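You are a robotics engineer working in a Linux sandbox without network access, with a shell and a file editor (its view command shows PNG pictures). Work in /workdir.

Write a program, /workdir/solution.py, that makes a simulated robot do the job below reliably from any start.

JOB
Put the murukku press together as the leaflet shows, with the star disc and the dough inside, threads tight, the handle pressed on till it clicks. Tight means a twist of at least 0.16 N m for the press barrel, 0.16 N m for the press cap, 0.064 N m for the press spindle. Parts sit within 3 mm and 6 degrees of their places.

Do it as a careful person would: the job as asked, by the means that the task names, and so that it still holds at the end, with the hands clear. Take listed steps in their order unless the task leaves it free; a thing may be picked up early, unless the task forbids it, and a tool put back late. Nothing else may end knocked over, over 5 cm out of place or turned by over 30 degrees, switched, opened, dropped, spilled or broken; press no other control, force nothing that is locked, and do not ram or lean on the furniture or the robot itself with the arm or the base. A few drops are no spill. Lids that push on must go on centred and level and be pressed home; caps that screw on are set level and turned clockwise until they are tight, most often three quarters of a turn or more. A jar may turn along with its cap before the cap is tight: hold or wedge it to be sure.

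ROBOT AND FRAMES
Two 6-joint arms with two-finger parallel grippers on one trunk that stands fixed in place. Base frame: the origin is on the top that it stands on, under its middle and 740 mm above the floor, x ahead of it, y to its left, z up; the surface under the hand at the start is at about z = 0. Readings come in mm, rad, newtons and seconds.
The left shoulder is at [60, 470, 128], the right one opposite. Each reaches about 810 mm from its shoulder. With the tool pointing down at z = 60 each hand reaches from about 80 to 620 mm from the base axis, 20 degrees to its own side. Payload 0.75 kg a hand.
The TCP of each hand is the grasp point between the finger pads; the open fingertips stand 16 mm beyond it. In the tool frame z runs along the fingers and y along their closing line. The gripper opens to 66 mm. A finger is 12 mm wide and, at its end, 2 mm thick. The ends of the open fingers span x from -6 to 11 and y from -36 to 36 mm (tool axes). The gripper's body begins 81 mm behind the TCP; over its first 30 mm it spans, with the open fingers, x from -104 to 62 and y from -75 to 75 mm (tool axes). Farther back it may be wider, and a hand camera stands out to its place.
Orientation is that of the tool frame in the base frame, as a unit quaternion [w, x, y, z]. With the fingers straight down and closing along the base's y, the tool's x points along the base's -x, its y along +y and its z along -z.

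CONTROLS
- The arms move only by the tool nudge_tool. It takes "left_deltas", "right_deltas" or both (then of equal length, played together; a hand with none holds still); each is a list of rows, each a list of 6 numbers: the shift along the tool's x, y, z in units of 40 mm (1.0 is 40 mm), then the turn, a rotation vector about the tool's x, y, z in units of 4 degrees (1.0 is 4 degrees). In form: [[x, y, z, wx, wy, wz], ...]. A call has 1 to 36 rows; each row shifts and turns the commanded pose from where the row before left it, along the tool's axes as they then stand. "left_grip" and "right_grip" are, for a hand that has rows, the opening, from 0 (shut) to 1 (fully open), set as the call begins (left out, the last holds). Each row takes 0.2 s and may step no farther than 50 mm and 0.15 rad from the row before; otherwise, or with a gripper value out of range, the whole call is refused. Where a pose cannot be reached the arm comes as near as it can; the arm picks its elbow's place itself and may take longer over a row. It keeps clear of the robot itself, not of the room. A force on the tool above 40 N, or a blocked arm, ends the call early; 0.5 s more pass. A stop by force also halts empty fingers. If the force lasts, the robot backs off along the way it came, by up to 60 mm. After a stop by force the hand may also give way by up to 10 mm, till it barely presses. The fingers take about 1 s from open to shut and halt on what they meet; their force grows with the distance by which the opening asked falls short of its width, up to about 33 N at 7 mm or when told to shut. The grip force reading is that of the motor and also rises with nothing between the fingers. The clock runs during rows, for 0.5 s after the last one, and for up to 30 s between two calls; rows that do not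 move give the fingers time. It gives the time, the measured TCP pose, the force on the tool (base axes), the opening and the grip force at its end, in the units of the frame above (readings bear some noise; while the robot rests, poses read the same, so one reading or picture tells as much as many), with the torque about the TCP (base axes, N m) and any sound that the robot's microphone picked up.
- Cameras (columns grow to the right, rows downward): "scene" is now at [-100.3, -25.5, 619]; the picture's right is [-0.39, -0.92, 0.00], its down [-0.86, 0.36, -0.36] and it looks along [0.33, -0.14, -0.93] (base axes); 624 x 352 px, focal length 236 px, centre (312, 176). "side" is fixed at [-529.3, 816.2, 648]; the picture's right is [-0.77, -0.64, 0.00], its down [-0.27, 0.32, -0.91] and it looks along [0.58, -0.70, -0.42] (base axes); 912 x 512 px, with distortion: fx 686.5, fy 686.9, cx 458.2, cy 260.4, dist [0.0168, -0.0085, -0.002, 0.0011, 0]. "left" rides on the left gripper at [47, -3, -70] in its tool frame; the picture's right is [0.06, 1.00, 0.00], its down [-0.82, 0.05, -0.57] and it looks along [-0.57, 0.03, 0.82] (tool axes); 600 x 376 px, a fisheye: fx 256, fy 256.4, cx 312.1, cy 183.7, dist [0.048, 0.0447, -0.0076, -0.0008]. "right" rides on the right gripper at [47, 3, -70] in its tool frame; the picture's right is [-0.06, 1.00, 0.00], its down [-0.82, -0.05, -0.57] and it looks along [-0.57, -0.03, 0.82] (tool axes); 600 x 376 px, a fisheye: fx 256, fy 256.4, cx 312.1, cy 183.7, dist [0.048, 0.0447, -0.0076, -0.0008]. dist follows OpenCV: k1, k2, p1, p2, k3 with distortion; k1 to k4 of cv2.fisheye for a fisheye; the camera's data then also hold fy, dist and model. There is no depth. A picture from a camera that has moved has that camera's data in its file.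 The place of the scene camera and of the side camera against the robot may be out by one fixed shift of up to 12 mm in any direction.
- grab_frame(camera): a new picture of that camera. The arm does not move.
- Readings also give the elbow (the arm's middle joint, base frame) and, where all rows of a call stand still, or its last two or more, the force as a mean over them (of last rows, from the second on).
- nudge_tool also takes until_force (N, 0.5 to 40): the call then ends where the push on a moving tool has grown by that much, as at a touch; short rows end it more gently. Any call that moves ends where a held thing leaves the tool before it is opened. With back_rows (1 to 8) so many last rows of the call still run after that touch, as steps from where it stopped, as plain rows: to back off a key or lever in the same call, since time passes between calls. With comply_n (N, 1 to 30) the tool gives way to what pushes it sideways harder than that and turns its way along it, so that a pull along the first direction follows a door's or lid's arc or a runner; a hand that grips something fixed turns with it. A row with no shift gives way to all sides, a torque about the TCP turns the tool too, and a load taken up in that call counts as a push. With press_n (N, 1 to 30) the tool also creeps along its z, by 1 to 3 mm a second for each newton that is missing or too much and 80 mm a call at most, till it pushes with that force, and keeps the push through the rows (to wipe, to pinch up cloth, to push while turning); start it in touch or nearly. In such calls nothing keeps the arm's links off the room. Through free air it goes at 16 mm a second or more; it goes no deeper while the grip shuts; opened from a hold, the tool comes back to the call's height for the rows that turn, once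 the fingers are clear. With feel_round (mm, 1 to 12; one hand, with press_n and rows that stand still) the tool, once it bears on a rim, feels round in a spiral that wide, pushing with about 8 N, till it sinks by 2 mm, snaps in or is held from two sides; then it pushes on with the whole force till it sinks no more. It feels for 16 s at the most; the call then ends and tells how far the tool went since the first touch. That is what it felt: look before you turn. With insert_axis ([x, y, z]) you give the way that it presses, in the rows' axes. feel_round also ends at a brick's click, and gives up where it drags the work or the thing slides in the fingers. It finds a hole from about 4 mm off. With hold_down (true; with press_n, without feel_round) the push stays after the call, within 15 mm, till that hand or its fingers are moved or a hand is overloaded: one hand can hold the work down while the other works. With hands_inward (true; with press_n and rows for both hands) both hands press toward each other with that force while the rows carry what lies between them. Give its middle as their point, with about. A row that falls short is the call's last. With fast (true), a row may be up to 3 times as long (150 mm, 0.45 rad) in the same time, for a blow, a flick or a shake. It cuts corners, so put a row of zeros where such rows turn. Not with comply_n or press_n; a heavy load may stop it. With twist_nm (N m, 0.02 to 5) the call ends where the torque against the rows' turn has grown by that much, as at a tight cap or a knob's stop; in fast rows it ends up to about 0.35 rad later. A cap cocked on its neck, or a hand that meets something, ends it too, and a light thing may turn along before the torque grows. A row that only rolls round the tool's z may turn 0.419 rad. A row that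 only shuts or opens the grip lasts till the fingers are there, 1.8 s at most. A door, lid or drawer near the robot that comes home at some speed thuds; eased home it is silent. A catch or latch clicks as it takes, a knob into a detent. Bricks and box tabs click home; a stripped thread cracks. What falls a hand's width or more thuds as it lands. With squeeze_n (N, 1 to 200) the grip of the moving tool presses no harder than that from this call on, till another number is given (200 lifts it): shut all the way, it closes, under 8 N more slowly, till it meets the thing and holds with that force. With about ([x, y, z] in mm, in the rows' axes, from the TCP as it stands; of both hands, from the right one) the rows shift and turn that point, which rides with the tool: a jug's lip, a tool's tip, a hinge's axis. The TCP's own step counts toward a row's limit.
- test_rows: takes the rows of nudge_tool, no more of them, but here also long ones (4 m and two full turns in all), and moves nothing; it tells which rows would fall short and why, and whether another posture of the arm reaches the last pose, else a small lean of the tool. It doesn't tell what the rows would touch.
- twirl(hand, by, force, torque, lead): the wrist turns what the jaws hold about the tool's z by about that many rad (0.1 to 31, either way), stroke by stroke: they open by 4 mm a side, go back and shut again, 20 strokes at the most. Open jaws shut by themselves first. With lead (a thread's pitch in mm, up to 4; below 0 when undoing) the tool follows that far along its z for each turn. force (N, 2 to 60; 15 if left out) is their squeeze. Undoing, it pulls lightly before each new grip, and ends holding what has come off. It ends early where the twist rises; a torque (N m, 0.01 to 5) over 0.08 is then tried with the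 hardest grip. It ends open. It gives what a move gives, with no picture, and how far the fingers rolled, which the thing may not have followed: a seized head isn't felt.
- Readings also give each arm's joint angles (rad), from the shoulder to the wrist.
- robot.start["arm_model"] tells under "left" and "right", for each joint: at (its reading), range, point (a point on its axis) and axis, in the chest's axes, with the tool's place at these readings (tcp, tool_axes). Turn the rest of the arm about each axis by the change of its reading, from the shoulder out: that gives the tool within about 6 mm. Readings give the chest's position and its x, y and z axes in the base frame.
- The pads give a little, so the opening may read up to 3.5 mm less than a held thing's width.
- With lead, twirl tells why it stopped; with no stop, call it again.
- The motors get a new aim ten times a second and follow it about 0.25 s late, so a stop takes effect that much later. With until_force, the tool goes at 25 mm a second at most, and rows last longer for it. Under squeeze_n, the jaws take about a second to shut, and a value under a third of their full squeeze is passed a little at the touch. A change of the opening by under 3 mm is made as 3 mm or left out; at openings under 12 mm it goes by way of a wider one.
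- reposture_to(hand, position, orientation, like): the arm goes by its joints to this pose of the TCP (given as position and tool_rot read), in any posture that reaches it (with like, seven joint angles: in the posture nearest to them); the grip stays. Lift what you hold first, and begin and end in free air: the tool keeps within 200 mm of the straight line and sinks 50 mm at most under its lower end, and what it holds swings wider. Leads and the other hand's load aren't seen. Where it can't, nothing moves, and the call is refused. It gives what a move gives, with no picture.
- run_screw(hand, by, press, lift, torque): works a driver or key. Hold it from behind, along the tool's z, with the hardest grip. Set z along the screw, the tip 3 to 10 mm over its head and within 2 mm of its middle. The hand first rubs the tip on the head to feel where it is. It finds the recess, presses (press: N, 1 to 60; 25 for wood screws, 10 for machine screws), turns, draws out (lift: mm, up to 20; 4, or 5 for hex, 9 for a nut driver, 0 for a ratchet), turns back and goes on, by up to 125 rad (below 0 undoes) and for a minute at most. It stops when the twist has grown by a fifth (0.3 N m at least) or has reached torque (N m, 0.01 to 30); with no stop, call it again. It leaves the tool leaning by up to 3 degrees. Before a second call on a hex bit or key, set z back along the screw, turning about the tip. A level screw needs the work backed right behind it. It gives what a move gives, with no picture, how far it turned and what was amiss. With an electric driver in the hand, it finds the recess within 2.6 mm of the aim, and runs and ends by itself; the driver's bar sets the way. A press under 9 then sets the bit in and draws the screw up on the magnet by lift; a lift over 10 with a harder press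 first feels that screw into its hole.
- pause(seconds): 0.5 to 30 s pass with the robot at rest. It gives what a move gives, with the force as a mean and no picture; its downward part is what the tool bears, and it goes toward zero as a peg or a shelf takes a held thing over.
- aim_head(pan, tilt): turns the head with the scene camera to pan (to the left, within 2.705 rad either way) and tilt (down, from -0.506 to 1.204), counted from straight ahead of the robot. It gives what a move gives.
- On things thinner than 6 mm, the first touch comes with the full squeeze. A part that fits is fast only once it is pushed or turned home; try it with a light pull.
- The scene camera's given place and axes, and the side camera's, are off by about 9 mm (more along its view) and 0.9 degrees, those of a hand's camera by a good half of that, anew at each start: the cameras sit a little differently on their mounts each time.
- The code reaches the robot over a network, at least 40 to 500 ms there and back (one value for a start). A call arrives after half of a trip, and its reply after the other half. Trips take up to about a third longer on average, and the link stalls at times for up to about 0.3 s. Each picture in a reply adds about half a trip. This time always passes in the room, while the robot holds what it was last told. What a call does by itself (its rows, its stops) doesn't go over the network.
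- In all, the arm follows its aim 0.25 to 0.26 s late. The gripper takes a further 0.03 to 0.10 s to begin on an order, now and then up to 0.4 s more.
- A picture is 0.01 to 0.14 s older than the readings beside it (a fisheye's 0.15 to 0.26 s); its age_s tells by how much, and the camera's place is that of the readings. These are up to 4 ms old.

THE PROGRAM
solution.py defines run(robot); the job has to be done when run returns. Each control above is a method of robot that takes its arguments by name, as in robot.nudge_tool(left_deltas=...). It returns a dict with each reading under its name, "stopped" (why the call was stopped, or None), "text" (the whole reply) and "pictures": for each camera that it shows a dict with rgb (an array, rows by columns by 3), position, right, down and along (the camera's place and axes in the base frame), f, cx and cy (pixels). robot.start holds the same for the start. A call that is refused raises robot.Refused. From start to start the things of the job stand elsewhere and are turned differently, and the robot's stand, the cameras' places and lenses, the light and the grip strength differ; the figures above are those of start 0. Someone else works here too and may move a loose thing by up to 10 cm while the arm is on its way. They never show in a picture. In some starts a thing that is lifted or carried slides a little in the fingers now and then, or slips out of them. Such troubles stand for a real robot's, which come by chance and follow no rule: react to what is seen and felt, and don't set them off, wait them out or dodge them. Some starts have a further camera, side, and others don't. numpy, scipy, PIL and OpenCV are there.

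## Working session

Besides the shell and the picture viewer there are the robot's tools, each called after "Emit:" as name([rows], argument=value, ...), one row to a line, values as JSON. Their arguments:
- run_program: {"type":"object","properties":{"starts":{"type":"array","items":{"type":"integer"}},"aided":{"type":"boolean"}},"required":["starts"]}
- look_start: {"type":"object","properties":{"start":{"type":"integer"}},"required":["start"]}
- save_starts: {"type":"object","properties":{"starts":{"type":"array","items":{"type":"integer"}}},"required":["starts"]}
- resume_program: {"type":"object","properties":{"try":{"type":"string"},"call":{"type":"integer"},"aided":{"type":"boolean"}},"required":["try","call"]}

Start 0 reads:
time_s: 0.0
left_position: [364.7, 203.6, 209.6]
left_tool_rot: [-0.009, 0.001, 1.0, 0.008]
left_force: [0.6, -0.1, -0.7]
left_torque: [-0.01, 0.0, 0.01]
left_width: 66.0
left_gripper_force: 0.0
left_joint angles: [0.719, 0.171, 0.0, 1.414, 0.0, 1.581, 0.716]
left_elbow: [142.1, 398.0, 414.0]
right_position: [318.3, -150.5, 210.3]
right_tool_rot: [-0.007, -0.004, 1.0, -0.008]
right_force: [-0.4, 0.4, 0.4]
right_torque: [-0.02, 0.01, -0.01]
right_width: 66.0
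right_gripper_force: 0.0
right_joint angles: [0.89, 0.188, 0.0, 1.388, 0.002, 1.587, 0.881]
right_elbow: [131.9, -381.2, 411.1]
chest position: [-0.1, 0.0, 128.1]
chest axes: [[1.0, 0.0004, 0.0], [-0.0004, 1.0, 0.0], [0.0, 0.0, 1.0]]
head pan, tilt: [-0.403, 1.201]
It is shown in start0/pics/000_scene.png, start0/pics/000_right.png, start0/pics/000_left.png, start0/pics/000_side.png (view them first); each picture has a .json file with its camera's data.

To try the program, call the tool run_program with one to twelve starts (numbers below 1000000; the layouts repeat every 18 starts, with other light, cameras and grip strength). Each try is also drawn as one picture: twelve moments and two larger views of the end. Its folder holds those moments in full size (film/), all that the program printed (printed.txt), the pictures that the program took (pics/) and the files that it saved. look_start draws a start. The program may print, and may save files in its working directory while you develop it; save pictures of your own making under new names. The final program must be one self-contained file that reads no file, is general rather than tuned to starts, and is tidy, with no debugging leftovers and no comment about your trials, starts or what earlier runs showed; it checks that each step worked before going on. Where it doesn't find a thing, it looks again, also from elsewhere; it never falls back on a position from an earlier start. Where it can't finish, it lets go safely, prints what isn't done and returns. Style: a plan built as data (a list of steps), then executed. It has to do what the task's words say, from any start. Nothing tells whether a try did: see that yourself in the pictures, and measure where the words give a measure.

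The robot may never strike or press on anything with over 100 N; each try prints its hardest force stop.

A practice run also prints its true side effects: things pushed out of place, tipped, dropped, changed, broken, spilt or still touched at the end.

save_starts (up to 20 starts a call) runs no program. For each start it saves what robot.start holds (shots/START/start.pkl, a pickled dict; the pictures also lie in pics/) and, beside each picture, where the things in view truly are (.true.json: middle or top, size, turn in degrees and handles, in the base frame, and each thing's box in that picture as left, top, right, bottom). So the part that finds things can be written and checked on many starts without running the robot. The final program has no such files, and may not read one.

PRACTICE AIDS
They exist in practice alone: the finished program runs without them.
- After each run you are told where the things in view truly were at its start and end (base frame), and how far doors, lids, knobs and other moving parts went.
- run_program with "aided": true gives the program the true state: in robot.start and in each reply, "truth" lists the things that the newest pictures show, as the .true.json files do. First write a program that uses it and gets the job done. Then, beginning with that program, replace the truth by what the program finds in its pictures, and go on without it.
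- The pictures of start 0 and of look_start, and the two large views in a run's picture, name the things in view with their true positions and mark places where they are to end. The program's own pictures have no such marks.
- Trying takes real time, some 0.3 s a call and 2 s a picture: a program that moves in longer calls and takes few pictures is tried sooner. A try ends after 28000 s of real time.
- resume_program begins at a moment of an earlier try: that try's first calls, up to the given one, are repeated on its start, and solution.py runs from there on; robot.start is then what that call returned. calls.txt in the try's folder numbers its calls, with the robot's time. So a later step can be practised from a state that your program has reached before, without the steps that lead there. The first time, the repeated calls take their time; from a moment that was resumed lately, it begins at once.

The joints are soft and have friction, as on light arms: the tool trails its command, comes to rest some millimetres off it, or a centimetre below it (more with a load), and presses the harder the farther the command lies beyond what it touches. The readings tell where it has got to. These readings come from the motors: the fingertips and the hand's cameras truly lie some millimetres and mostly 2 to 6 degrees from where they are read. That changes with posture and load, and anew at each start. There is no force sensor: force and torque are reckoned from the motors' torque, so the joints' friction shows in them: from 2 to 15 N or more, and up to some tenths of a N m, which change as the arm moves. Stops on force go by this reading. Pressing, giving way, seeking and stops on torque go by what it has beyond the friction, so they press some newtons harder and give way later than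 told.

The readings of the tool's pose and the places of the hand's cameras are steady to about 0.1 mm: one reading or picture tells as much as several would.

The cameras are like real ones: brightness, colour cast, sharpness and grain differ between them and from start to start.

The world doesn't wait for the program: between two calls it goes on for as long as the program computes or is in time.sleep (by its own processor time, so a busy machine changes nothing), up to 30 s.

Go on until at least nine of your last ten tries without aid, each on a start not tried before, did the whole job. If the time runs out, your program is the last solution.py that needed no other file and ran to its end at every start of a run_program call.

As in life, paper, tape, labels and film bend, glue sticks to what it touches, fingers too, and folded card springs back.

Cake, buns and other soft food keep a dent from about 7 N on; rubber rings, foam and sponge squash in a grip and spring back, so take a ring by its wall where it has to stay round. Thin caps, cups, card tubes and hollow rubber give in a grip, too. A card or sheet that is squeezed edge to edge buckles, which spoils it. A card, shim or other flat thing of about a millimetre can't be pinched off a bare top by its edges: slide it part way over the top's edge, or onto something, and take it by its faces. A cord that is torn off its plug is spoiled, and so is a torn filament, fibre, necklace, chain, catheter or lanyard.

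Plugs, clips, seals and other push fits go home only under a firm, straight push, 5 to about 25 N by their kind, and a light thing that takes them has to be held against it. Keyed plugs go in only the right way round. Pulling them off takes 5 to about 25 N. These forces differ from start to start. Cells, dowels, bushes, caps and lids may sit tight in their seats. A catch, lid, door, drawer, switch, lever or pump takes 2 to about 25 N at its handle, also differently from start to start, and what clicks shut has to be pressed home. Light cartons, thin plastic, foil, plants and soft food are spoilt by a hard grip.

```bash
cd /workdir && ls -laR . | head -50 && cat start0/pics/*.json && nproc && python3 --version && pip list 2>/dev/null | head -50
```

```text
.:
total 16
drwxr-xr-x  4 agent agent 4096 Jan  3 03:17 .
drwxr-xr-x 22 root  root  4096 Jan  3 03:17 ..
drwxr-xr-x  2 agent agent 4096 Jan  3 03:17 pics
drwxr-xr-x  3 agent agent 4096 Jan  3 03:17 start0

./pics:
total 8
drwxr-xr-x 2 agent agent 4096 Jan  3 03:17 .
drwxr-xr-x 4 agent agent 4096 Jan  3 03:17 ..

./start0:
total 12
drwxr-xr-x 3 agent agent 4096 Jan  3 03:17 .
drwxr-xr-x 4 agent agent 4096 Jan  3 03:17 ..
drwxr-xr-x 2 agent agent 4096 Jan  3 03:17 pics

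./start0/pics:
total 1556
drwxr-xr-x 2 agent agent   4096 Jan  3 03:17 .
drwxr-xr-x 3 agent agent   4096 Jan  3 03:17 ..
-rw-r--r-- 1 agent agent    271 Jan  1  1970 000_left.json
-rw-r--r-- 1 agent agent 272364 Jan  1  1970 000_left.png
-rw-r--r-- 1 agent agent    274 Jan  1  1970 000_right.json
-rw-r--r-- 1 agent agent 305127 Jan  1  1970 000_right.png
-rw-r--r-- 1 agent agent    196 Jan  1  1970 000_scene.json
-rw-r--r-- 1 agent agent 318065 Jan  1  1970 000_scene.png
-rw-r--r-- 1 agent agent    273 Jan  1  1970 000_side.json
-rw-r--r-- 1 agent agent 664098 Jan  1  1970 000_side.png
{"position": [318.3, 199.0, 280.9], "right": [-0.0571, 0.9982, 0.0177], "down": [0.8278, 0.0374, 0.5597], "along": [0.5581, 0.0466, -0.8285], "f": 256.0, "cx": 312.1, "cy": 183.7, "fy": 256.4, "dist": [0.048, 0.0447, -0.0076, -0.0008], "model": "fisheye", "age_s": 0.166}{"position": [272.0, -147.5, 281.7], "right": [0.0509, 0.9986, -0.0153], "down": [0.8259, -0.0335, 0.5629], "along": [0.5616, -0.0413, -0.8263], "f": 256.0, "cx": 312.1, "cy": 183.7, "fy": 256.4, "dist": [0.048, 0.0447, -0.0076, -0.0008], "model": "fisheye", "age_s": 0.236}{"position": [-100.3, -25.5, 619.0], "right": [-0.3914, -0.9202, 0.0], "down": [-0.8577, 0.3648, -0.3624], "along": [0.3334, -0.1418, -0.932], "f": 236.3, "cx": 312.0, "cy": 176.0, "age_s": 0.014}{"position": [-529.3, 816.2, 648.0], "right": [-0.7709, -0.637, 0.0], "down": [-0.267, 0.3231, -0.9079], "along": [0.5783, -0.6999, -0.4191], "f": 686.5, "cx": 458.2, "cy": 260.4, "fy": 686.9, "dist": [0.0168, -0.0085, -0.002, 0.0011, 0], "model": "radial", "age_s": 0.032}2
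Python 3.13.15
```

View /workdir/start0/pics/000_scene.png

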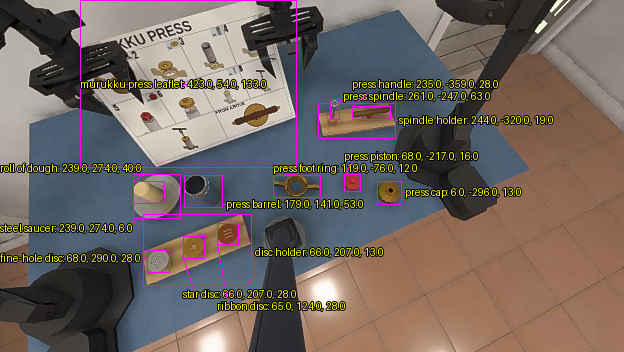

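View /workdir/start0/pics/000_right.png

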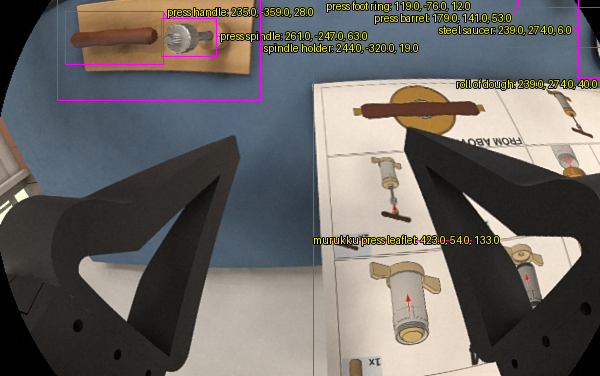

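View /workdir/start0/pics/000_left.png

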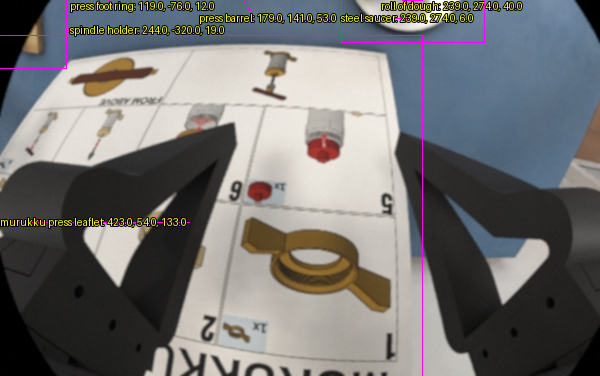

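View /workdir/start0/pics/000_side.png

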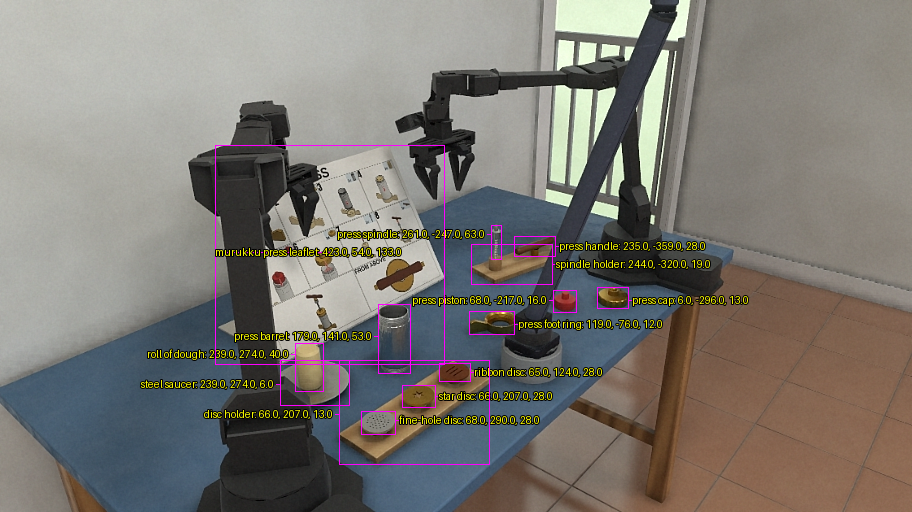

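Emit:
save_starts(starts=[0,1,2,3,4,5,6,7,8,9,10,11,12,13,14,15,16,17])

```text
shots/0: start.pkl, pics/000_scene.true.json, pics/000_right.true.json, pics/000_left.true.json, pics/000_side.true.json
shots/1: start.pkl, pics/000_scene.true.json, pics/000_right.true.json, pics/000_left.true.json, pics/000_side.true.json
shots/2: start.pkl, pics/000_scene.true.json, pics/000_right.true.json, pics/000_left.true.json, pics/000_side.true.json
shots/3: start.pkl, pics/000_scene.true.json, pics/000_right.true.json, pics/000_left.true.json, pics/000_side.true.json
shots/4: start.pkl, pics/000_scene.true.json, pics/000_right.true.json, pics/000_left.true.json, pics/000_side.true.json
shots/5: start.pkl, pics/000_scene.true.json, pics/000_right.true.json, pics/000_left.true.json, pics/000_side.true.json
shots/6: start.pkl, pics/000_scene.true.json, pics/000_right.true.json, pics/000_left.true.json, pics/000_side.true.json
shots/7: start.pkl, pics/000_scene.true.json, pics/000_right.true.json, pics/000_left.true.json, pics/000_side.true.json
shots/8: start.pkl, pics/000_scene.true.json, pics/000_right.true.json, pics/000_left.true.json, pics/000_side.true.json
shots/9: start.pkl, pics/000_scene.true.json, pics/000_right.true.json, pics/000_left.true.json, pics/000_side.true.json
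shots/10: start.pkl, pics/000_scene.true.json, pics/000_right.true.json, pics/000_left.true.json, pics/000_side.true.json
shots/11: start.pkl, pics/000_scene.true.json, pics/000_right.true.json, pics/000_left.true.json, pics/000_side.true.json
shots/12: start.pkl, pics/000_scene.true.json, pics/000_right.true.json, pics/000_left.true.json, pics/000_side.true.json
shots/13: start.pkl, pics/000_scene.true.json, pics/000_right.true.json, pics/000_left.true.json, pics/000_side.true.json
shots/14: start.pkl, pics/000_scene.true.json, pics/000_right.true.json, pics/000_left.true.json, pics/000_side.true.json
shots/15: start.pkl, pics/000_scene.true.json, pics/000_right.true.json, pics/000_left.true.json, pics/000_side.true.json
shots/16: start.pkl, pics/000_scene.true.json, pics/000_right.true.json, pics/000_left.true.json, pics/000_side.true.json
shots/17: start.pkl, pics/000_scene.true.json, pics/000_right.true.json, pics/000_left.true.json, pics/000_side.true.json
```

```bash
cd /workdir && python3 -c "
import numpy, scipy, PIL, cv2
print(numpy.__version__, scipy.__version__, PIL.__version__, cv2.__version__)
"; python3 -c "import matplotlib" ; free -g; ls -R shots | head -40
```

```text
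2.3.5 1.16.1 12.3.0 4.12.0
               total        used        free      shared  buff/cache   available
Mem:               3           0           3           0           0           3
Swap:              0           0           0
shots:
0
1
10
11
12
13
14
15
16
17
2
3
4
5
6
7
8
9

shots/0:
pics
start.pkl

shots/0/pics:
000_left.json
000_left.png
000_left.true.json
000_right.json
000_right.png
000_right.true.json
000_scene.json
000_scene.png
000_scene.true.json
000_side.json
000_side.png
000_side.true.json

shots/1:
picsTraceback (most recent call last):
  File "<string>", line 1, in <module>
    import matplotlib
ModuleNotFoundError: No module named 'matplotlib'
```

```bash
cd /workdir && cat shots/0/pics/000_scene.true.json; echo; python3 -c "
import pickle
s=pickle.load(open('shots/0/start.pkl','rb'))
for k,v in s.items():
    if k=='pictures':
        for c,p in v.items(): print(c,{a:(b if a!='rgb' else b.shape) for a,b in p.items()})
    else: print(k,':',v)
"
```

```text
{"time_s": 0.0, "things": [{"name": "press foot ring", "centre": [119.0, -76.0, 12.0], "size": [124.0, 60.0, 24.0], "yaw": -119.0, "tilt": 0, "foot_top_z": [0.0, 24.0], "box": [273, 175, 320, 197]}, {"name": "star disc", "centre": [66.0, 207.0, 28.0], "size": [49.0, 49.0, 3.0], "yaw": -91.0, "tilt": 0, "foot_top_z": [26.0, 29.0], "box": [183, 236, 204, 258]}, {"name": "roll of dough", "centre": [239.0, 274.0, 40.0], "size": [38.0, 38.0, 70.0], "yaw": -86.0, "tilt": 0, "foot_top_z": [5.0, 75.0], "box": [133, 181, 164, 203]}, {"name": "press piston", "centre": [68.0, -217.0, 16.0], "size": [42.0, 42.0, 31.0], "yaw": -105.0, "tilt": 0, "foot_top_z": [0.0, 31.0], "box": [344, 174, 360, 191]}, {"name": "press barrel", "centre": [179.0, 141.0, 53.0], "size": [50.0, 50.0, 105.0], "yaw": -104.0, "tilt":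 0, "foot_top_z": [0.0, 105.0], "box": [184, 175, 222, 207]}, {"name": "press cap", "centre": [6.0, -296.0, 13.0], "size": [59.0, 59.0, 26.0], "yaw": -81.0, "tilt": 0, "foot_top_z": [0.0, 26.0], "box": [377, 181, 401, 204]}, {"name": "press spindle", "centre": [261.0, -247.0, 63.0], "size": [22.0, 22.0, 101.0], "yaw": -103.0, "tilt": 0, "foot_top_z": [12.0, 113.0], "box": [330, 99, 339, 119]}, {"name": "press handle", "centre": [235.0, -359.0, 28.0], "size": [110.0, 18.0, 32.0], "yaw": -103.0, "tilt": 0, "foot_top_z": [12.0, 45.0], "box": [352, 106, 390, 119]}, {"name": "murukku press leaflet", "centre": [423.0, 54.0, 133.0], "size": [420.0, 193.0, 265.0], "yaw": -90.0, "tilt": 0, "foot_top_z": [0.0, 265.0], "box": [80, 0, 296, 167]}, {"name": "steel saucer", "centre": [239.0, 274.0, 6.0], "size": [122.0, 122.0, 12.0], "yaw": -86.0, "tilt": 0, "foot_top_z": [0.0, 12.0], "box": [133, 174, 180, 218]}, {"name": "spindle holder", "centre": [244.0, -320.0, 19.0], "size": [220.0, 80.0, 38.0], "yaw": -103.0, "tilt": 0, "foot_top_z": [0.0, 38.0], "box": [318, 103, 395, 138]}, {"name": "fine-hole disc", "centre": [68.0, 290.0, 28.0], "size": [49.0, 49.0, 3.0], "yaw": -91.0, "tilt": 0, "foot_top_z": [26.0, 29.0], "box": [147, 250, 169, 272]}, {"name": "ribbon disc", "centre": [65.0, 124.0, 28.0], "size": [49.0, 48.0, 3.0], "yaw": -91.0, "tilt": 0, "foot_top_z": [26.0, 29.0], "box": [217, 223, 238, 244]}, {"name": "disc holder", "centre": [66.0, 207.0, 13.0], "size": [250.0, 80.0, 26.0], "yaw": -91.0, "tilt": 0, "foot_top_z": [0.0, 26.0], "box": [143, 214, 251, 285]}]}
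stopped : None
text : time_s: 0.0
left_position: [364.7, 203.6, 209.6]
left_tool_rot: [-0.009, 0.001, 1.0, 0.008]
left_force: [0.6, -0.1, -0.7]
left_torque: [-0.01, 0.0, 0.01]
left_width: 66.0
left_gripper_force: 0.0
left_joint angles: [0.719, 0.171, 0.0, 1.414, 0.0, 1.581, 0.716]
left_elbow: [142.1, 398.0, 414.0]
right_position: [318.3, -150.5, 210.3]
right_tool_rot: [-0.007, -0.004, 1.0, -0.008]
right_force: [-0.4, 0.4, 0.4]
right_torque: [-0.02, 0.01, -0.01]
right_width: 66.0
right_gripper_force: 0.0
right_joint angles: [0.89, 0.188, 0.0, 1.388, 0.002, 1.587, 0.881]
right_elbow: [131.9, -381.2, 411.1]
chest position: [-0.1, 0.0, 128.1]
chest axes: [[1.0, 0.0004, 0.0], [-0.0004, 1.0, 0.0], [0.0, 0.0, 1.0]]
head pan, tilt: [-0.403, 1.201]
time_s : 0.0
left_position : [364.7, 203.6, 209.6]
left_tool_rot : [-0.009, 0.001, 1.0, 0.008]
left_force : [0.6, -0.1, -0.7]
left_torque : [-0.01, 0.0, 0.01]
left_width : 66.0
left_gripper_force : 0.0
left_joint angles : [0.719, 0.171, 0.0, 1.414, 0.0, 1.581, 0.716]
left_elbow : [142.1, 398.0, 414.0]
right_position : [318.3, -150.5, 210.3]
right_tool_rot : [-0.007, -0.004, 1.0, -0.008]
right_force : [-0.4, 0.4, 0.4]
right_torque : [-0.02, 0.01, -0.01]
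right_width : 66.0
right_gripper_force : 0.0
right_joint angles : [0.89, 0.188, 0.0, 1.388, 0.002, 1.587, 0.881]
right_elbow : [131.9, -381.2, 411.1]
chest position : [-0.1, 0.0, 128.1]
chest axes : [[1.0, 0.0004, 0.0], [-0.0004, 1.0, 0.0], [0.0, 0.0, 1.0]]
head pan, tilt : [-0.403, 1.201]
scene {'position': array([-100.3,  -25.5,  619. ]), 'right': array([-0.3914, -0.9202,  0.    ]), 'down': array([-0.8577,  0.3648, -0.3624]), 'along': array([ 0.3334, -0.1418, -0.932 ]), 'f': 236.3, 'cx': 312.0, 'cy': 176.0, 'age_s': 0.014, 'rgb': (352, 624, 3)}
right {'position': array([ 272. , -147.5,  281.7]), 'right': array([ 0.0509,  0.9986, -0.0153]), 'down': array([ 0.8259, -0.0335,  0.5629]), 'along': array([ 0.5616, -0.0413, -0.8263]), 'f': 256.0, 'cx': 312.1, 'cy': 183.7, 'fy': 256.4, 'dist': array([ 0.048 ,  0.0447, -0.0076, -0.0008]), 'model': 'fisheye', 'age_s': 0.236, 'rgb': (376, 600, 3)}
left {'position': array([318.3, 199. , 280.9]), 'right': array([-0.0571,  0.9982,  0.0177]), 'down': array([0.8278, 0.0374, 0.5597]), 'along': array([ 0.5581,  0.0466, -0.8285]), 'f': 256.0, 'cx': 312.1, 'cy': 183.7, 'fy': 256.4, 'dist': array([ 0.048 ,  0.0447, -0.0076, -0.0008]), 'model': 'fisheye', 'age_s': 0.166, 'rgb': (376, 600, 3)}
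side {'position': array([-529.3,  816.2,  648. ]), 'right': array([-0.7709, -0.637 ,  0.    ]), 'down': array([-0.267 ,  0.3231, -0.9079]), 'along': array([ 0.5783, -0.6999, -0.4191]), 'f': 686.5, 'cx': 458.2, 'cy': 260.4, 'fy': 686.9, 'dist': array([ 0.0168, -0.0085, -0.002 ,  0.0011,  0.    ]), 'model': 'radial', 'age_s': 0.032, 'rgb': (512, 912, 3)}
arm_model : {'left': {'at': [0.7189, 0.17069, 0.0, 1.41372, 0.0007, 1.58179, 0.71489], 'range': [[-3.05433, 3.05433], [-1.81514, 1.22173], [0.0, 0.0], [0.03491, 3.10669], [-3.05433, 3.05433], [-1.8326, 2.19911], [-3.05433, 3.05433]], 'point': [[60.0, 470.0, -48.0], [60.0, 470.0, 0.0], [60.0, 470.0, 0.0], [142.5, 397.8, 285.6], [293.0, 266.1, 282.9], [368.3, 200.3, 281.5], [366.3, 201.9, 176.8]], 'axis': [[0.0, 0.0, -1.0], [0.6585, 0.7526, 0.0], [0.0, 0.0, 0.0], [0.6585, 0.7526, 0.0], [-0.7525, 0.6584, 0.0134], [0.6585, 0.7526, -0.0006], [0.0188, -0.0156, 0.9997]], 'slides': [False, False, False, False, False, False, False], 'tcp': [364.6, 203.4, 81.8], 'tool_axes': [[-0.9998, 0.0029, 0.018], [0.0032, 0.9999, 0.0155], [-0.018, 0.0156, -0.9997]]}, 'right': {'at': [0.89012, 0.18919, 0.0, 1.38684, 0.00175, 1.58668, 0.88087], 'range': [[-3.05433, 3.05433], [-1.81514, 1.22173], [0.0, 0.0], [0.03491, 3.10669], [-3.05433, 3.05433], [-1.8326, 2.19911], [-3.05433, 3.05433]], 'point': [[60.0, -470.0, -48.0], [60.0, -470.0, 0.0], [60.0, -470.0, 0.0], [132.3, -380.7, 283.5], [258.2, -225.3, 282.4], [321.1, -147.5, 281.9], [319.5, -149.2, 177.2]], 'axis': [[0.0, 0.0, 1.0], [-0.7772, 0.6293, 0.0], [0.0, 0.0, 0.0], [-0.7772, 0.6293, 0.0], [0.6292, 0.7772, -0.0053], [-0.7772, 0.6293, 0.0018], [-0.0148, -0.0154, -0.9998]], 'slides': [False, False, False, False, False, False, False], 'tcp': [318.2, -150.6, 82.2], 'tool_axes': [[-0.9999, -0.0084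, 0.0141], [-0.0086, 0.9998, -0.0153], [-0.014, -0.0154, -0.9998]]}}
```

```bash
cd /workdir && mkdir -p v && python3 -c "
import cv2, numpy as np
for b in range(3):
    ims=[cv2.imread(f'shots/{i}/pics/000_scene.png') for i in range(b*6,b*6+6)]
    print([i.shape for i in ims])
    for k,i in enumerate(ims): cv2.putText(i,str(b*6+k),(5,20),0,0.7,(0,255,255),2)
    cv2.imwrite(f'v/scenes{b}.png',np.vstack([np.hstack(ims[j*2:j*2+2]) for j in range(3)]))
"
```

```text
[(352, 624, 3), (352, 624, 3), (352, 624, 3), (352, 624, 3), (352, 624, 3), (352, 624, 3)]
[(352, 624, 3), (352, 624, 3), (352, 624, 3), (352, 624, 3), (352, 624, 3), (352, 624, 3)]
[(352, 624, 3), (352, 624, 3), (352, 624, 3), (352, 624, 3), (352, 624, 3), (352, 624, 3)]
```

View /workdir/v/scenes0.png

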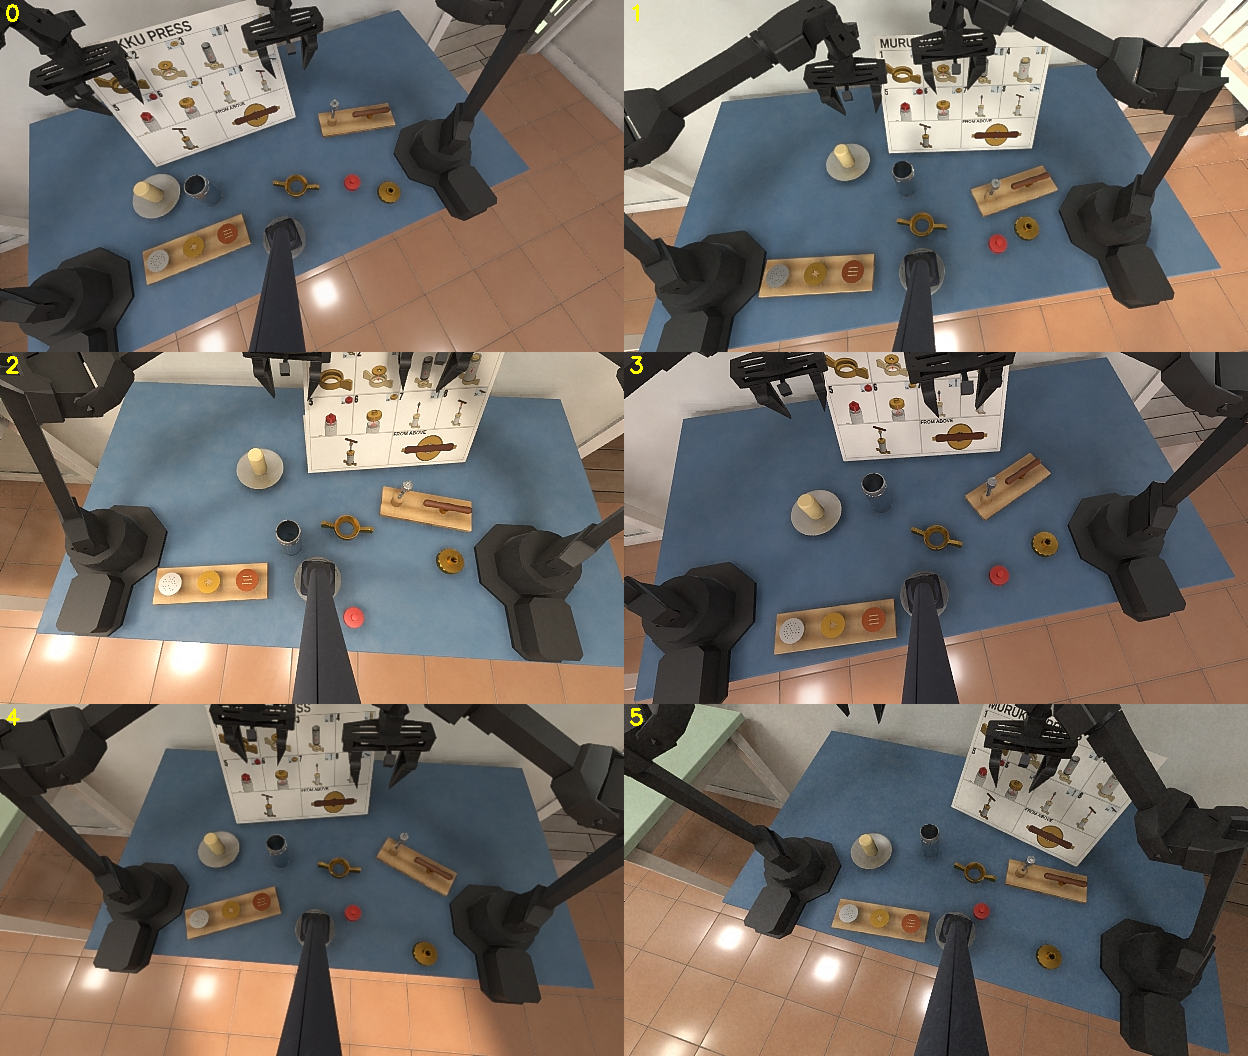

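View /workdir/v/scenes1.png

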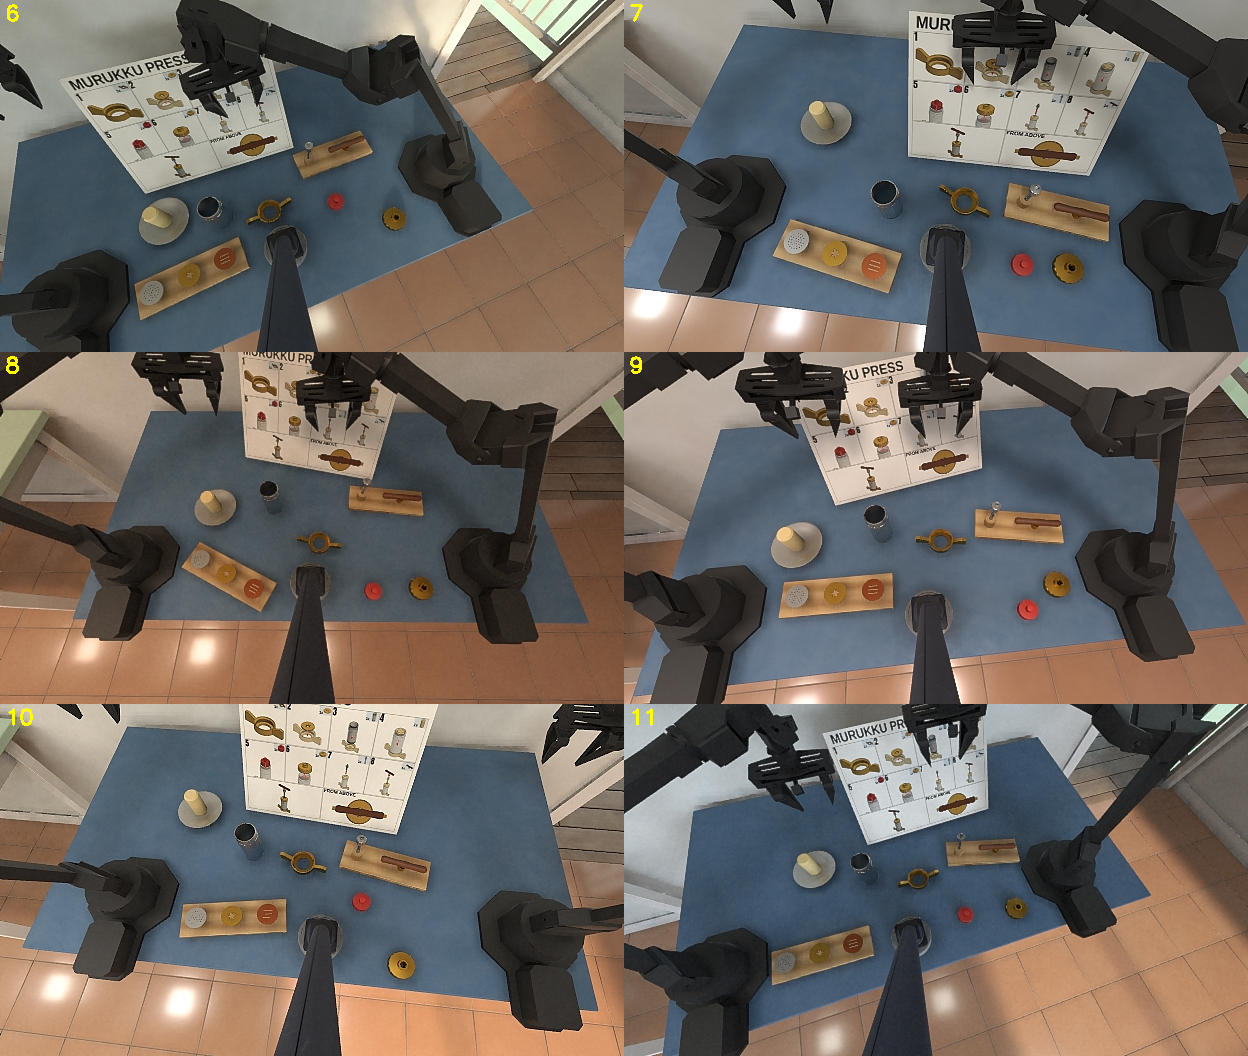

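View /workdir/v/scenes2.png

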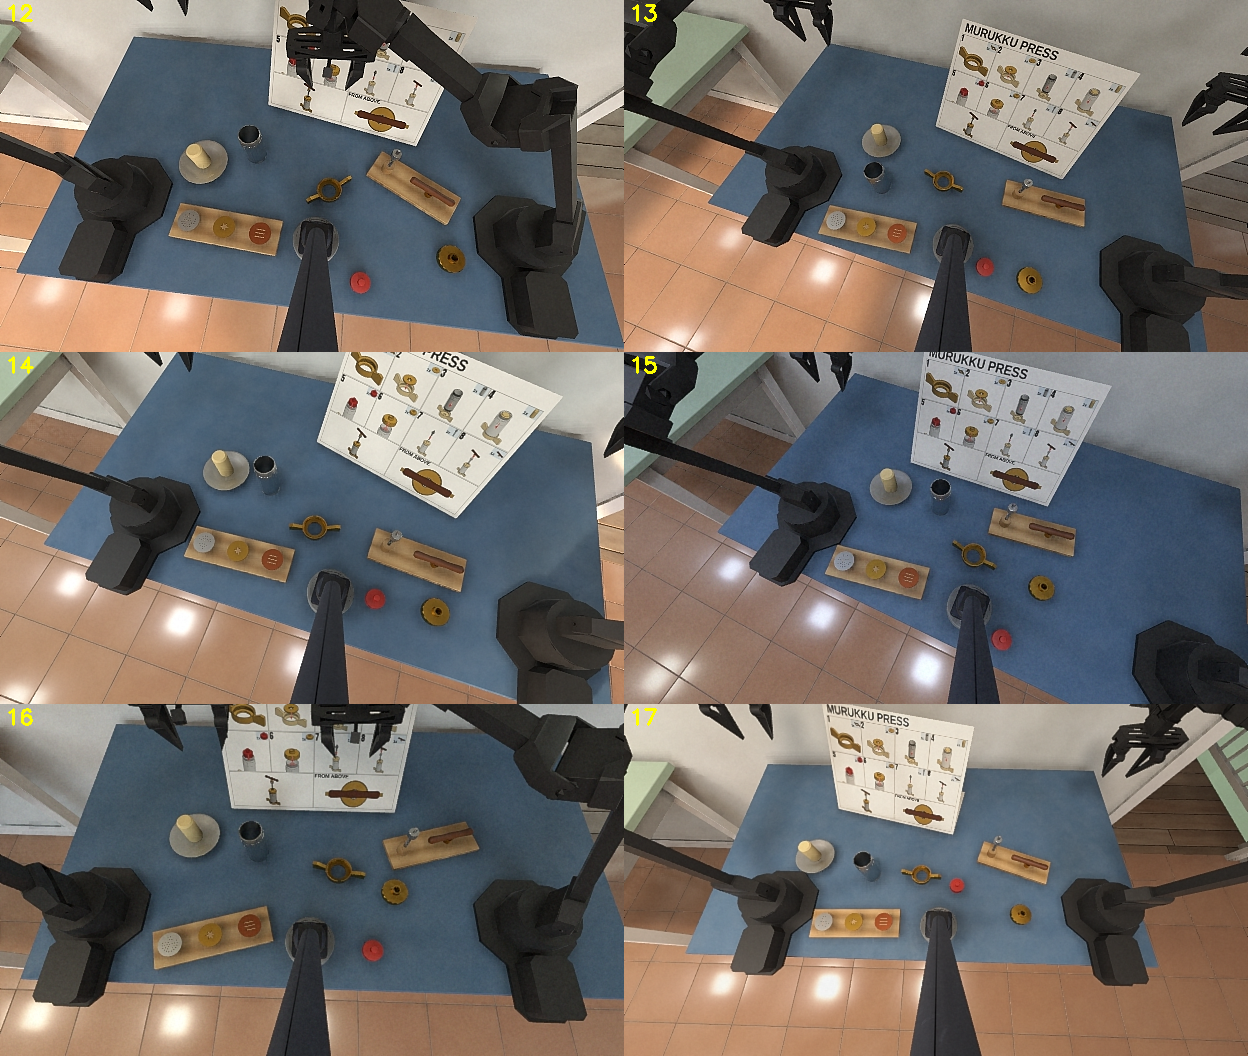

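```bash
cd /workdir && python3 -c "
import json,pickle,glob
for i in range(18):
    T={}
    for f in glob.glob(f'shots/{i}/pics/*.true.json'):
        for t in json.load(open(f))['things']: T[t['name']]=t
    s=pickle.load(open(f'shots/{i}/start.pkl','rb'))
    print(i,s['left_position'],s['right_position'],s['head pan, tilt'],s['pictures']['scene']['position'],s['pictures']['scene']['f'],s['chest position'])
    print('   ','; '.join(f\"{n.replace('press ','')} {[int(x) for x in t['centre']]} {int(t['yaw'])}\" for n,t in sorted(T.items())))
    if i<4: print('   ','; '.join(f\"{n.replace('press ','')} {[int(x) for x in t['size']]}\" for n,t in sorted(T.items())))
"
```

```text
0 [364.7, 203.6, 209.6] [318.3, -150.5, 210.3] [-0.403, 1.201] [-100.3  -25.5  619. ] 236.3 [-0.1, 0.0, 128.1]
    disc holder [66, 207, 13] -91; fine-hole disc [68, 290, 28] -91; murukku leaflet [423, 54, 133] -90; barrel [179, 141, 53] -104; cap [6, -296, 13] -81; foot ring [119, -76, 12] -119; handle [235, -359, 28] -103; piston [68, -217, 16] -105; spindle [261, -247, 63] -103; ribbon disc [65, 124, 28] -91; roll of dough [239, 274, 40] -86; spindle holder [244, -320, 19] -103; star disc [66, 207, 28] -91; steel saucer [239, 274, 6] -86
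    disc holder [250, 80, 26]; fine-hole disc [49, 49, 3]; murukku leaflet [420, 193, 265]; barrel [50, 50, 105]; cap [59, 59, 26]; foot ring [124, 60, 24]; handle [110, 18, 32]; piston [42, 42, 31]; spindle [22, 22, 101]; ribbon disc [49, 48, 3]; roll of dough [38, 38, 70]; spindle holder [220, 80, 38]; star disc [49, 49, 3]; steel saucer [122, 122, 12]
1 [338.8, 98.1, 209.5] [332.3, -115.1, 246.6] [-0.122, 1.08] [-84.4  -9.2 627.6] 255.6 [-0.2, 0.0, 127.9]
    disc holder [30, 237, 13] -95; fine-hole disc [37, 319, 28] -95; murukku leaflet [416, -160, 133] -96; barrel [223, 17, 53] -96; cap [67, -269, 13] -88; foot ring [113, -11, 12] -106; handle [183, -308, 28] -78; piston [40, -187, 16] -79; spindle [159, -195, 63] -78; ribbon disc [23, 154, 28] -95; roll of dough [325, 175, 40] -81; spindle holder [175, -268, 19] -78; star disc [30, 237, 28] -95; steel saucer [325, 175, 6] -81
    disc holder [250, 80, 26]; fine-hole disc [49, 49, 3]; murukku leaflet [420, 193, 265]; barrel [50, 50, 105]; cap [59, 59, 26]; foot ring [124, 60, 24]; handle [110, 18, 32]; piston [42, 42, 31]; spindle [22, 22, 101]; ribbon disc [49, 48, 3]; roll of dough [38, 38, 70]; spindle holder [220, 80, 38]; star disc [49, 49, 3]; steel saucer [122, 122, 12]
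2 [344.5, 72.4, 208.9] [374.7, -181.0, 210.4] [0.045, 1.218] [-96.9   2.9 618. ] 266.1 [-0.0, 0.1, 127.9]
    disc holder [-15, 236, 13] -84; murukku leaflet [406, -158, 133] -82; barrel [84, 66, 53] -84; cap [63, -304, 13] -98; foot ring [133, -65, 12] -95; handle [189, -300, 28] -98; piston [-72, -80, 16] -114; spindle [206, -186, 63] -98; ribbon disc [-7, 154, 28] -84; roll of dough [285, 163, 40] -80; spindle holder [195, -260, 19] -98; star disc [-15, 236, 28] -84; steel saucer [285, 163, 6] -80
    disc holder [250, 80, 26]; murukku leaflet [420, 193, 265]; barrel [50, 50, 105]; cap [59, 59, 26]; foot ring [124, 60, 24]; handle [110, 18, 32]; piston [42, 42, 31]; spindle [22, 22, 101]; ribbon disc [49, 48, 3]; roll of dough [38, 38, 70]; spindle holder [220, 80, 38]; star disc [49, 49, 3]; steel saucer [122, 122, 12]
3 [380.9, 170.7, 209.6] [263.8, -115.9, 271.4] [-0.195, 1.201] [-96.3 -12.6 619. ] 279.6 [0.1, -0.1, 128.0]
    murukku leaflet [461, -68, 133] -97; barrel [246, 67, 53] -115; cap [65, -296, 13] -79; foot ring [128, -50, 12] -119; handle [251, -293, 28] -65; piston [14, -170, 16] -53; spindle [203, -189, 63] -65; ribbon disc [-28, 112, 28] -93; roll of dough [250, 226, 40] -81; spindle holder [234, -257, 19] -65; star disc [-23, 195, 28] -93; steel saucer [250, 226, 6] -81
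    murukku leaflet [420, 193, 265]; barrel [50, 50, 105]; cap [59, 59, 26]; foot ring [124, 60, 24]; handle [110, 18, 32]; piston [42, 42, 31]; spindle [22, 22, 101]; ribbon disc [49, 48, 3]; roll of dough [38, 38, 70]; spindle holder [220, 80, 38]; star disc [49, 49, 3]; steel saucer [122, 122, 12]
4 [325.2, 137.6, 254.1] [272.7, -92.2, 257.7] [0.07, 1.201] [-95.2   4.5 619. ] 231.0 [-0.1, -0.0, 127.9]
    disc holder [34, 225, 13] -70; fine-hole disc [5, 303, 28] -70; murukku leaflet [447, 79, 133] -81; barrel [202, 116, 53] -99; cap [-37, -284, 13] -77; foot ring [185, -57, 12] -95; handle [192, -317, 28] -119; piston [54, -99, 16] -81; spindle [248, -217, 63] -119; ribbon disc [63, 148, 28] -70; roll of dough [221, 305, 40] -75; spindle holder [211, -282, 19] -119; star disc [34, 225, 28] -70; steel saucer [221, 305, 6] -75
5 [307.6, 284.9, 334.6] [286.1, -27.6, 255.5] [0.274, 1.201] [-97.5  17.6 619.1] 237.9 [-0.2, -0.1, 128.0]
    murukku leaflet [432, -117, 133] -105; barrel [221, 130, 53] -79; cap [8, -241, 13] -62; foot ring [183, -13, 12] -96; handle [216, -253, 28] -89; piston [76, -54, 16] -98; spindle [214, -138, 63] -89; ribbon disc [-8, 114, 28] -83; roll of dough [170, 299, 40] -117; spindle holder [215, -213, 19] -89; star disc [-18, 197, 28] -83; steel saucer [170, 299, 6] -117
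6 [390.5, 389.4, 257.1] [285.6, -3.9, 208.0] [-0.365, 1.152] [-95.1 -24.8 622.2] 244.5 [0.1, -0.1, 128.0]
    disc holder [20, 223, 13] -85; fine-hole disc [14, 306, 28] -85; murukku leaflet [366, 98, 133] -91; barrel [131, 130, 53] -103; cap [-29, -282, 13] -60; foot ring [104, 12, 12] -81; handle [207, -250, 28] -88; piston [67, -160, 16] -66; spindle [203, -135, 63] -88; ribbon disc [27, 141, 28] -85; roll of dough [177, 268, 40] -89; spindle holder [205, -210, 19] -88; star disc [20, 223, 28] -85; steel saucer [177, 268, 6] -89
7 [398.8, 316.2, 210.7] [284.0, -46.5, 208.9] [0.115, 1.183] [-94.    7.5 620.2] 289.8 [0.0, -0.2, 128.0]
    murukku leaflet [304, -102, 133] -90; barrel [80, 126, 53] -85; cap [-4, -250, 13] -113; foot ring [111, -32, 12] -115; handle [108, -273, 28] -98; piston [-9, -157, 16] -120; spindle [123, -159, 63] -98; ribbon disc [-46, 134, 28] -100; roll of dough [272, 318, 40] -103; spindle holder [113, -233, 19] -98; star disc [-32, 216, 28] -100; steel saucer [272, 318, 6] -103
8 [337.7, 246.8, 259.6] [346.1, -54.1, 208.7] [0.021, 1.185] [-93.7   1.4 620.1] 230.3 [-0.1, -0.0, 128.1]
    disc holder [22, 217, 13] -117; fine-hole disc [59, 292, 28] -117; murukku leaflet [465, -6, 133] -102; barrel [229, 112, 53] -91; cap [-8, -288, 13] -62; foot ring [114, -23, 12] -101; handle [248, -265, 28] -96; piston [-17, -161, 16] -96; spindle [259, -150, 63] -96; ribbon disc [-15, 143, 28] -117; roll of dough [225, 286, 40] -75; spindle holder [252, -225, 19] -96; star disc [22, 217, 28] -117; steel saucer [225, 286, 6] -75
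9 [306.1, 178.2, 267.4] [346.0, -59.3, 208.7] [-0.091, 1.114] [-87.2  -6.7 625.1] 269.8 [0.1, 0.0, 128.0]
    disc holder [68, 202, 13] -91; fine-hole disc [69, 285, 28] -91; murukku leaflet [445, 36, 133] -79; barrel [213, 99, 53] -108; cap [39, -300, 13] -60; foot ring [176, -45, 12] -98; handle [190, -287, 28] -100; piston [-10, -218, 16] -92; spindle [211, -174, 63] -100; ribbon disc [67, 119, 28] -91; roll of dough [203, 308, 40] -87; spindle holder [197, -248, 19] -100; star disc [68, 202, 28] -91; steel saucer [203, 308, 6] -87
10 [286.2, 407.0, 332.0] [394.5, -470.0, 202.1] [0.105, 1.187] [-94.2   6.8 620. ] 273.7 [-0.0, 0.1, 127.8]
    fine-hole disc [16, 292, 28] -81; barrel [209, 195, 53] -83; cap [-39, -184, 13] -93; foot ring [188, 62, 12] -105; handle [196, -185, 28] -102; piston [98, -90, 16] -120; spindle [219, -72, 63] -102; roll of dough [323, 367, 40] -119; spindle holder [204, -146, 19] -102; star disc [29, 210, 28] -81; steel saucer [323, 367, 6] -119
11 [328.7, 127.7, 210.2] [306.3, -176.7, 276.6] [-0.309, 1.171] [-95.5 -20.6 620.9] 226.5 [0.0, 0.0, 127.9]
    disc holder [30, 230, 13] -91; fine-hole disc [32, 313, 28] -91; murukku leaflet [427, -145, 133] -87; barrel [209, 74, 53] -66; cap [-8, -297, 13] -78; foot ring [158, -60, 12] -87; handle [179, -313, 28] -103; piston [16, -155, 16] -115; spindle [206, -201, 63] -103; ribbon disc [29, 147, 28] -91; roll of dough [281, 225, 40] -61; spindle holder [189, -274, 19] -103; star disc [30, 230, 28] -91; steel saucer [281, 225, 6] -61
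12 [367.0, 331.7, 282.6] [287.0, 1.7, 207.9] [0.099, 1.182] [-93.7   6.6 620.3] 268.4 [0.1, 0.0, 127.9]
    disc holder [7, 208, 13] -94; fine-hole disc [12, 291, 28] -94; murukku leaflet [416, -52, 133] -102; barrel [206, 176, 53] -78; cap [-2, -304, 13] -120; foot ring [128, -19, 12] -54; handle [143, -259, 28] -119; piston [-74, -104, 16] -104; spindle [199, -159, 63] -119; ribbon disc [2, 125, 28] -94; roll of dough [167, 305, 40] -91; spindle holder [163, -224, 19] -119; star disc [7, 208, 28] -94; steel saucer [167, 305, 6] -91
13 [345.5, 464.3, 253.0] [394.2, -469.8, 202.0] [0.297, 1.141] [-92.6  20.7 623. ] 227.6 [-0.0, -0.1, 128.1]
    murukku leaflet [411, -70, 133] -100; barrel [105, 241, 53] -105; cap [-21, -201, 13] -77; foot ring [169, 73, 12] -102; handle [191, -253, 28] -89; piston [-24, -90, 16] -110; spindle [189, -138, 63] -89; roll of dough [246, 301, 40] -103; spindle holder [190, -213, 19] -89; star disc [-21, 226, 28] -84; steel saucer [246, 301, 6] -103
14 [326.8, 441.3, 234.6] [394.1, -470.3, 201.8] [0.3, 1.201] [-98.   19.2 619.1] 270.6 [0.1, 0.0, 128.1]
    disc holder [29, 229, 13] -87; fine-hole disc [25, 312, 28] -87; murukku leaflet [426, -81, 133] -107; barrel [222, 223, 53] -67; cap [31, -232, 13] -127; foot ring [143, 78, 12] -75; handle [136, -214, 28] -94; piston [20, -100, 16] -65; spindle [145, -99, 63] -94; roll of dough [231, 350, 40] -105; spindle holder [139, -174, 19] -94; star disc [29, 229, 28] -87; steel saucer [231, 350, 6] -105
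15 [312.0, 484.3, 236.3] [394.6, -469.6, 201.9] [0.422, 1.145] [-96.   28.8 622.8] 251.4 [0.0, 0.1, 127.9]
    fine-hole disc [-21, 320, 28] -80; murukku leaflet [435, 108, 133] -88; barrel [224, 168, 53] -78; cap [116, -144, 13] -94; foot ring [127, 33, 12] -99; handle [257, -124, 28] -83; piston [-32, -91, 16] -109; spindle [244, -10, 63] -83; roll of dough [225, 325, 40] -71; star disc [-8, 238, 28] -80; steel saucer [225, 325, 6] -71
16 [296.2, 194.4, 261.4] [341.2, -80.6, 209.2] [0.033, 1.201] [-95.2   2.1 619.1] 287.1 [0.2, -0.1, 128.2]
    disc holder [9, 209, 13] -75; fine-hole disc [-13, 289, 28] -75; murukku leaflet [437, 4, 133] -90; barrel [216, 133, 53] -58; cap [123, -190, 13] -71; foot ring [172, -61, 12] -102; handle [259, -325, 28] -74; piston [-10, -133, 16] -77; spindle [228, -214, 63] -74; ribbon disc [31, 129, 28] -75; roll of dough [255, 292, 40] -87; spindle holder [248, -286, 19] -74; star disc [9, 209, 28] -75; steel saucer [255, 292, 6] -87
17 [394.7, 442.3, 288.0] [394.2, -469.6, 201.8] [0.023, 1.201] [-95.1   1.4 619.1] 213.4 [-0.0, -0.0, 128.0]
    murukku leaflet [456, 140, 133] -103; barrel [161, 212, 53] -73; cap [43, -238, 13] -64; foot ring [160, 57, 12] -97; handle [200, -273, 28] -109; piston [127, -53, 16] -84; spindle [238, -164, 63] -109; roll of dough [217, 403, 40] -70; spindle holder [213, -235, 19] -109; star disc [6, 237, 28] -88; steel saucer [217, 403, 6] -70
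```

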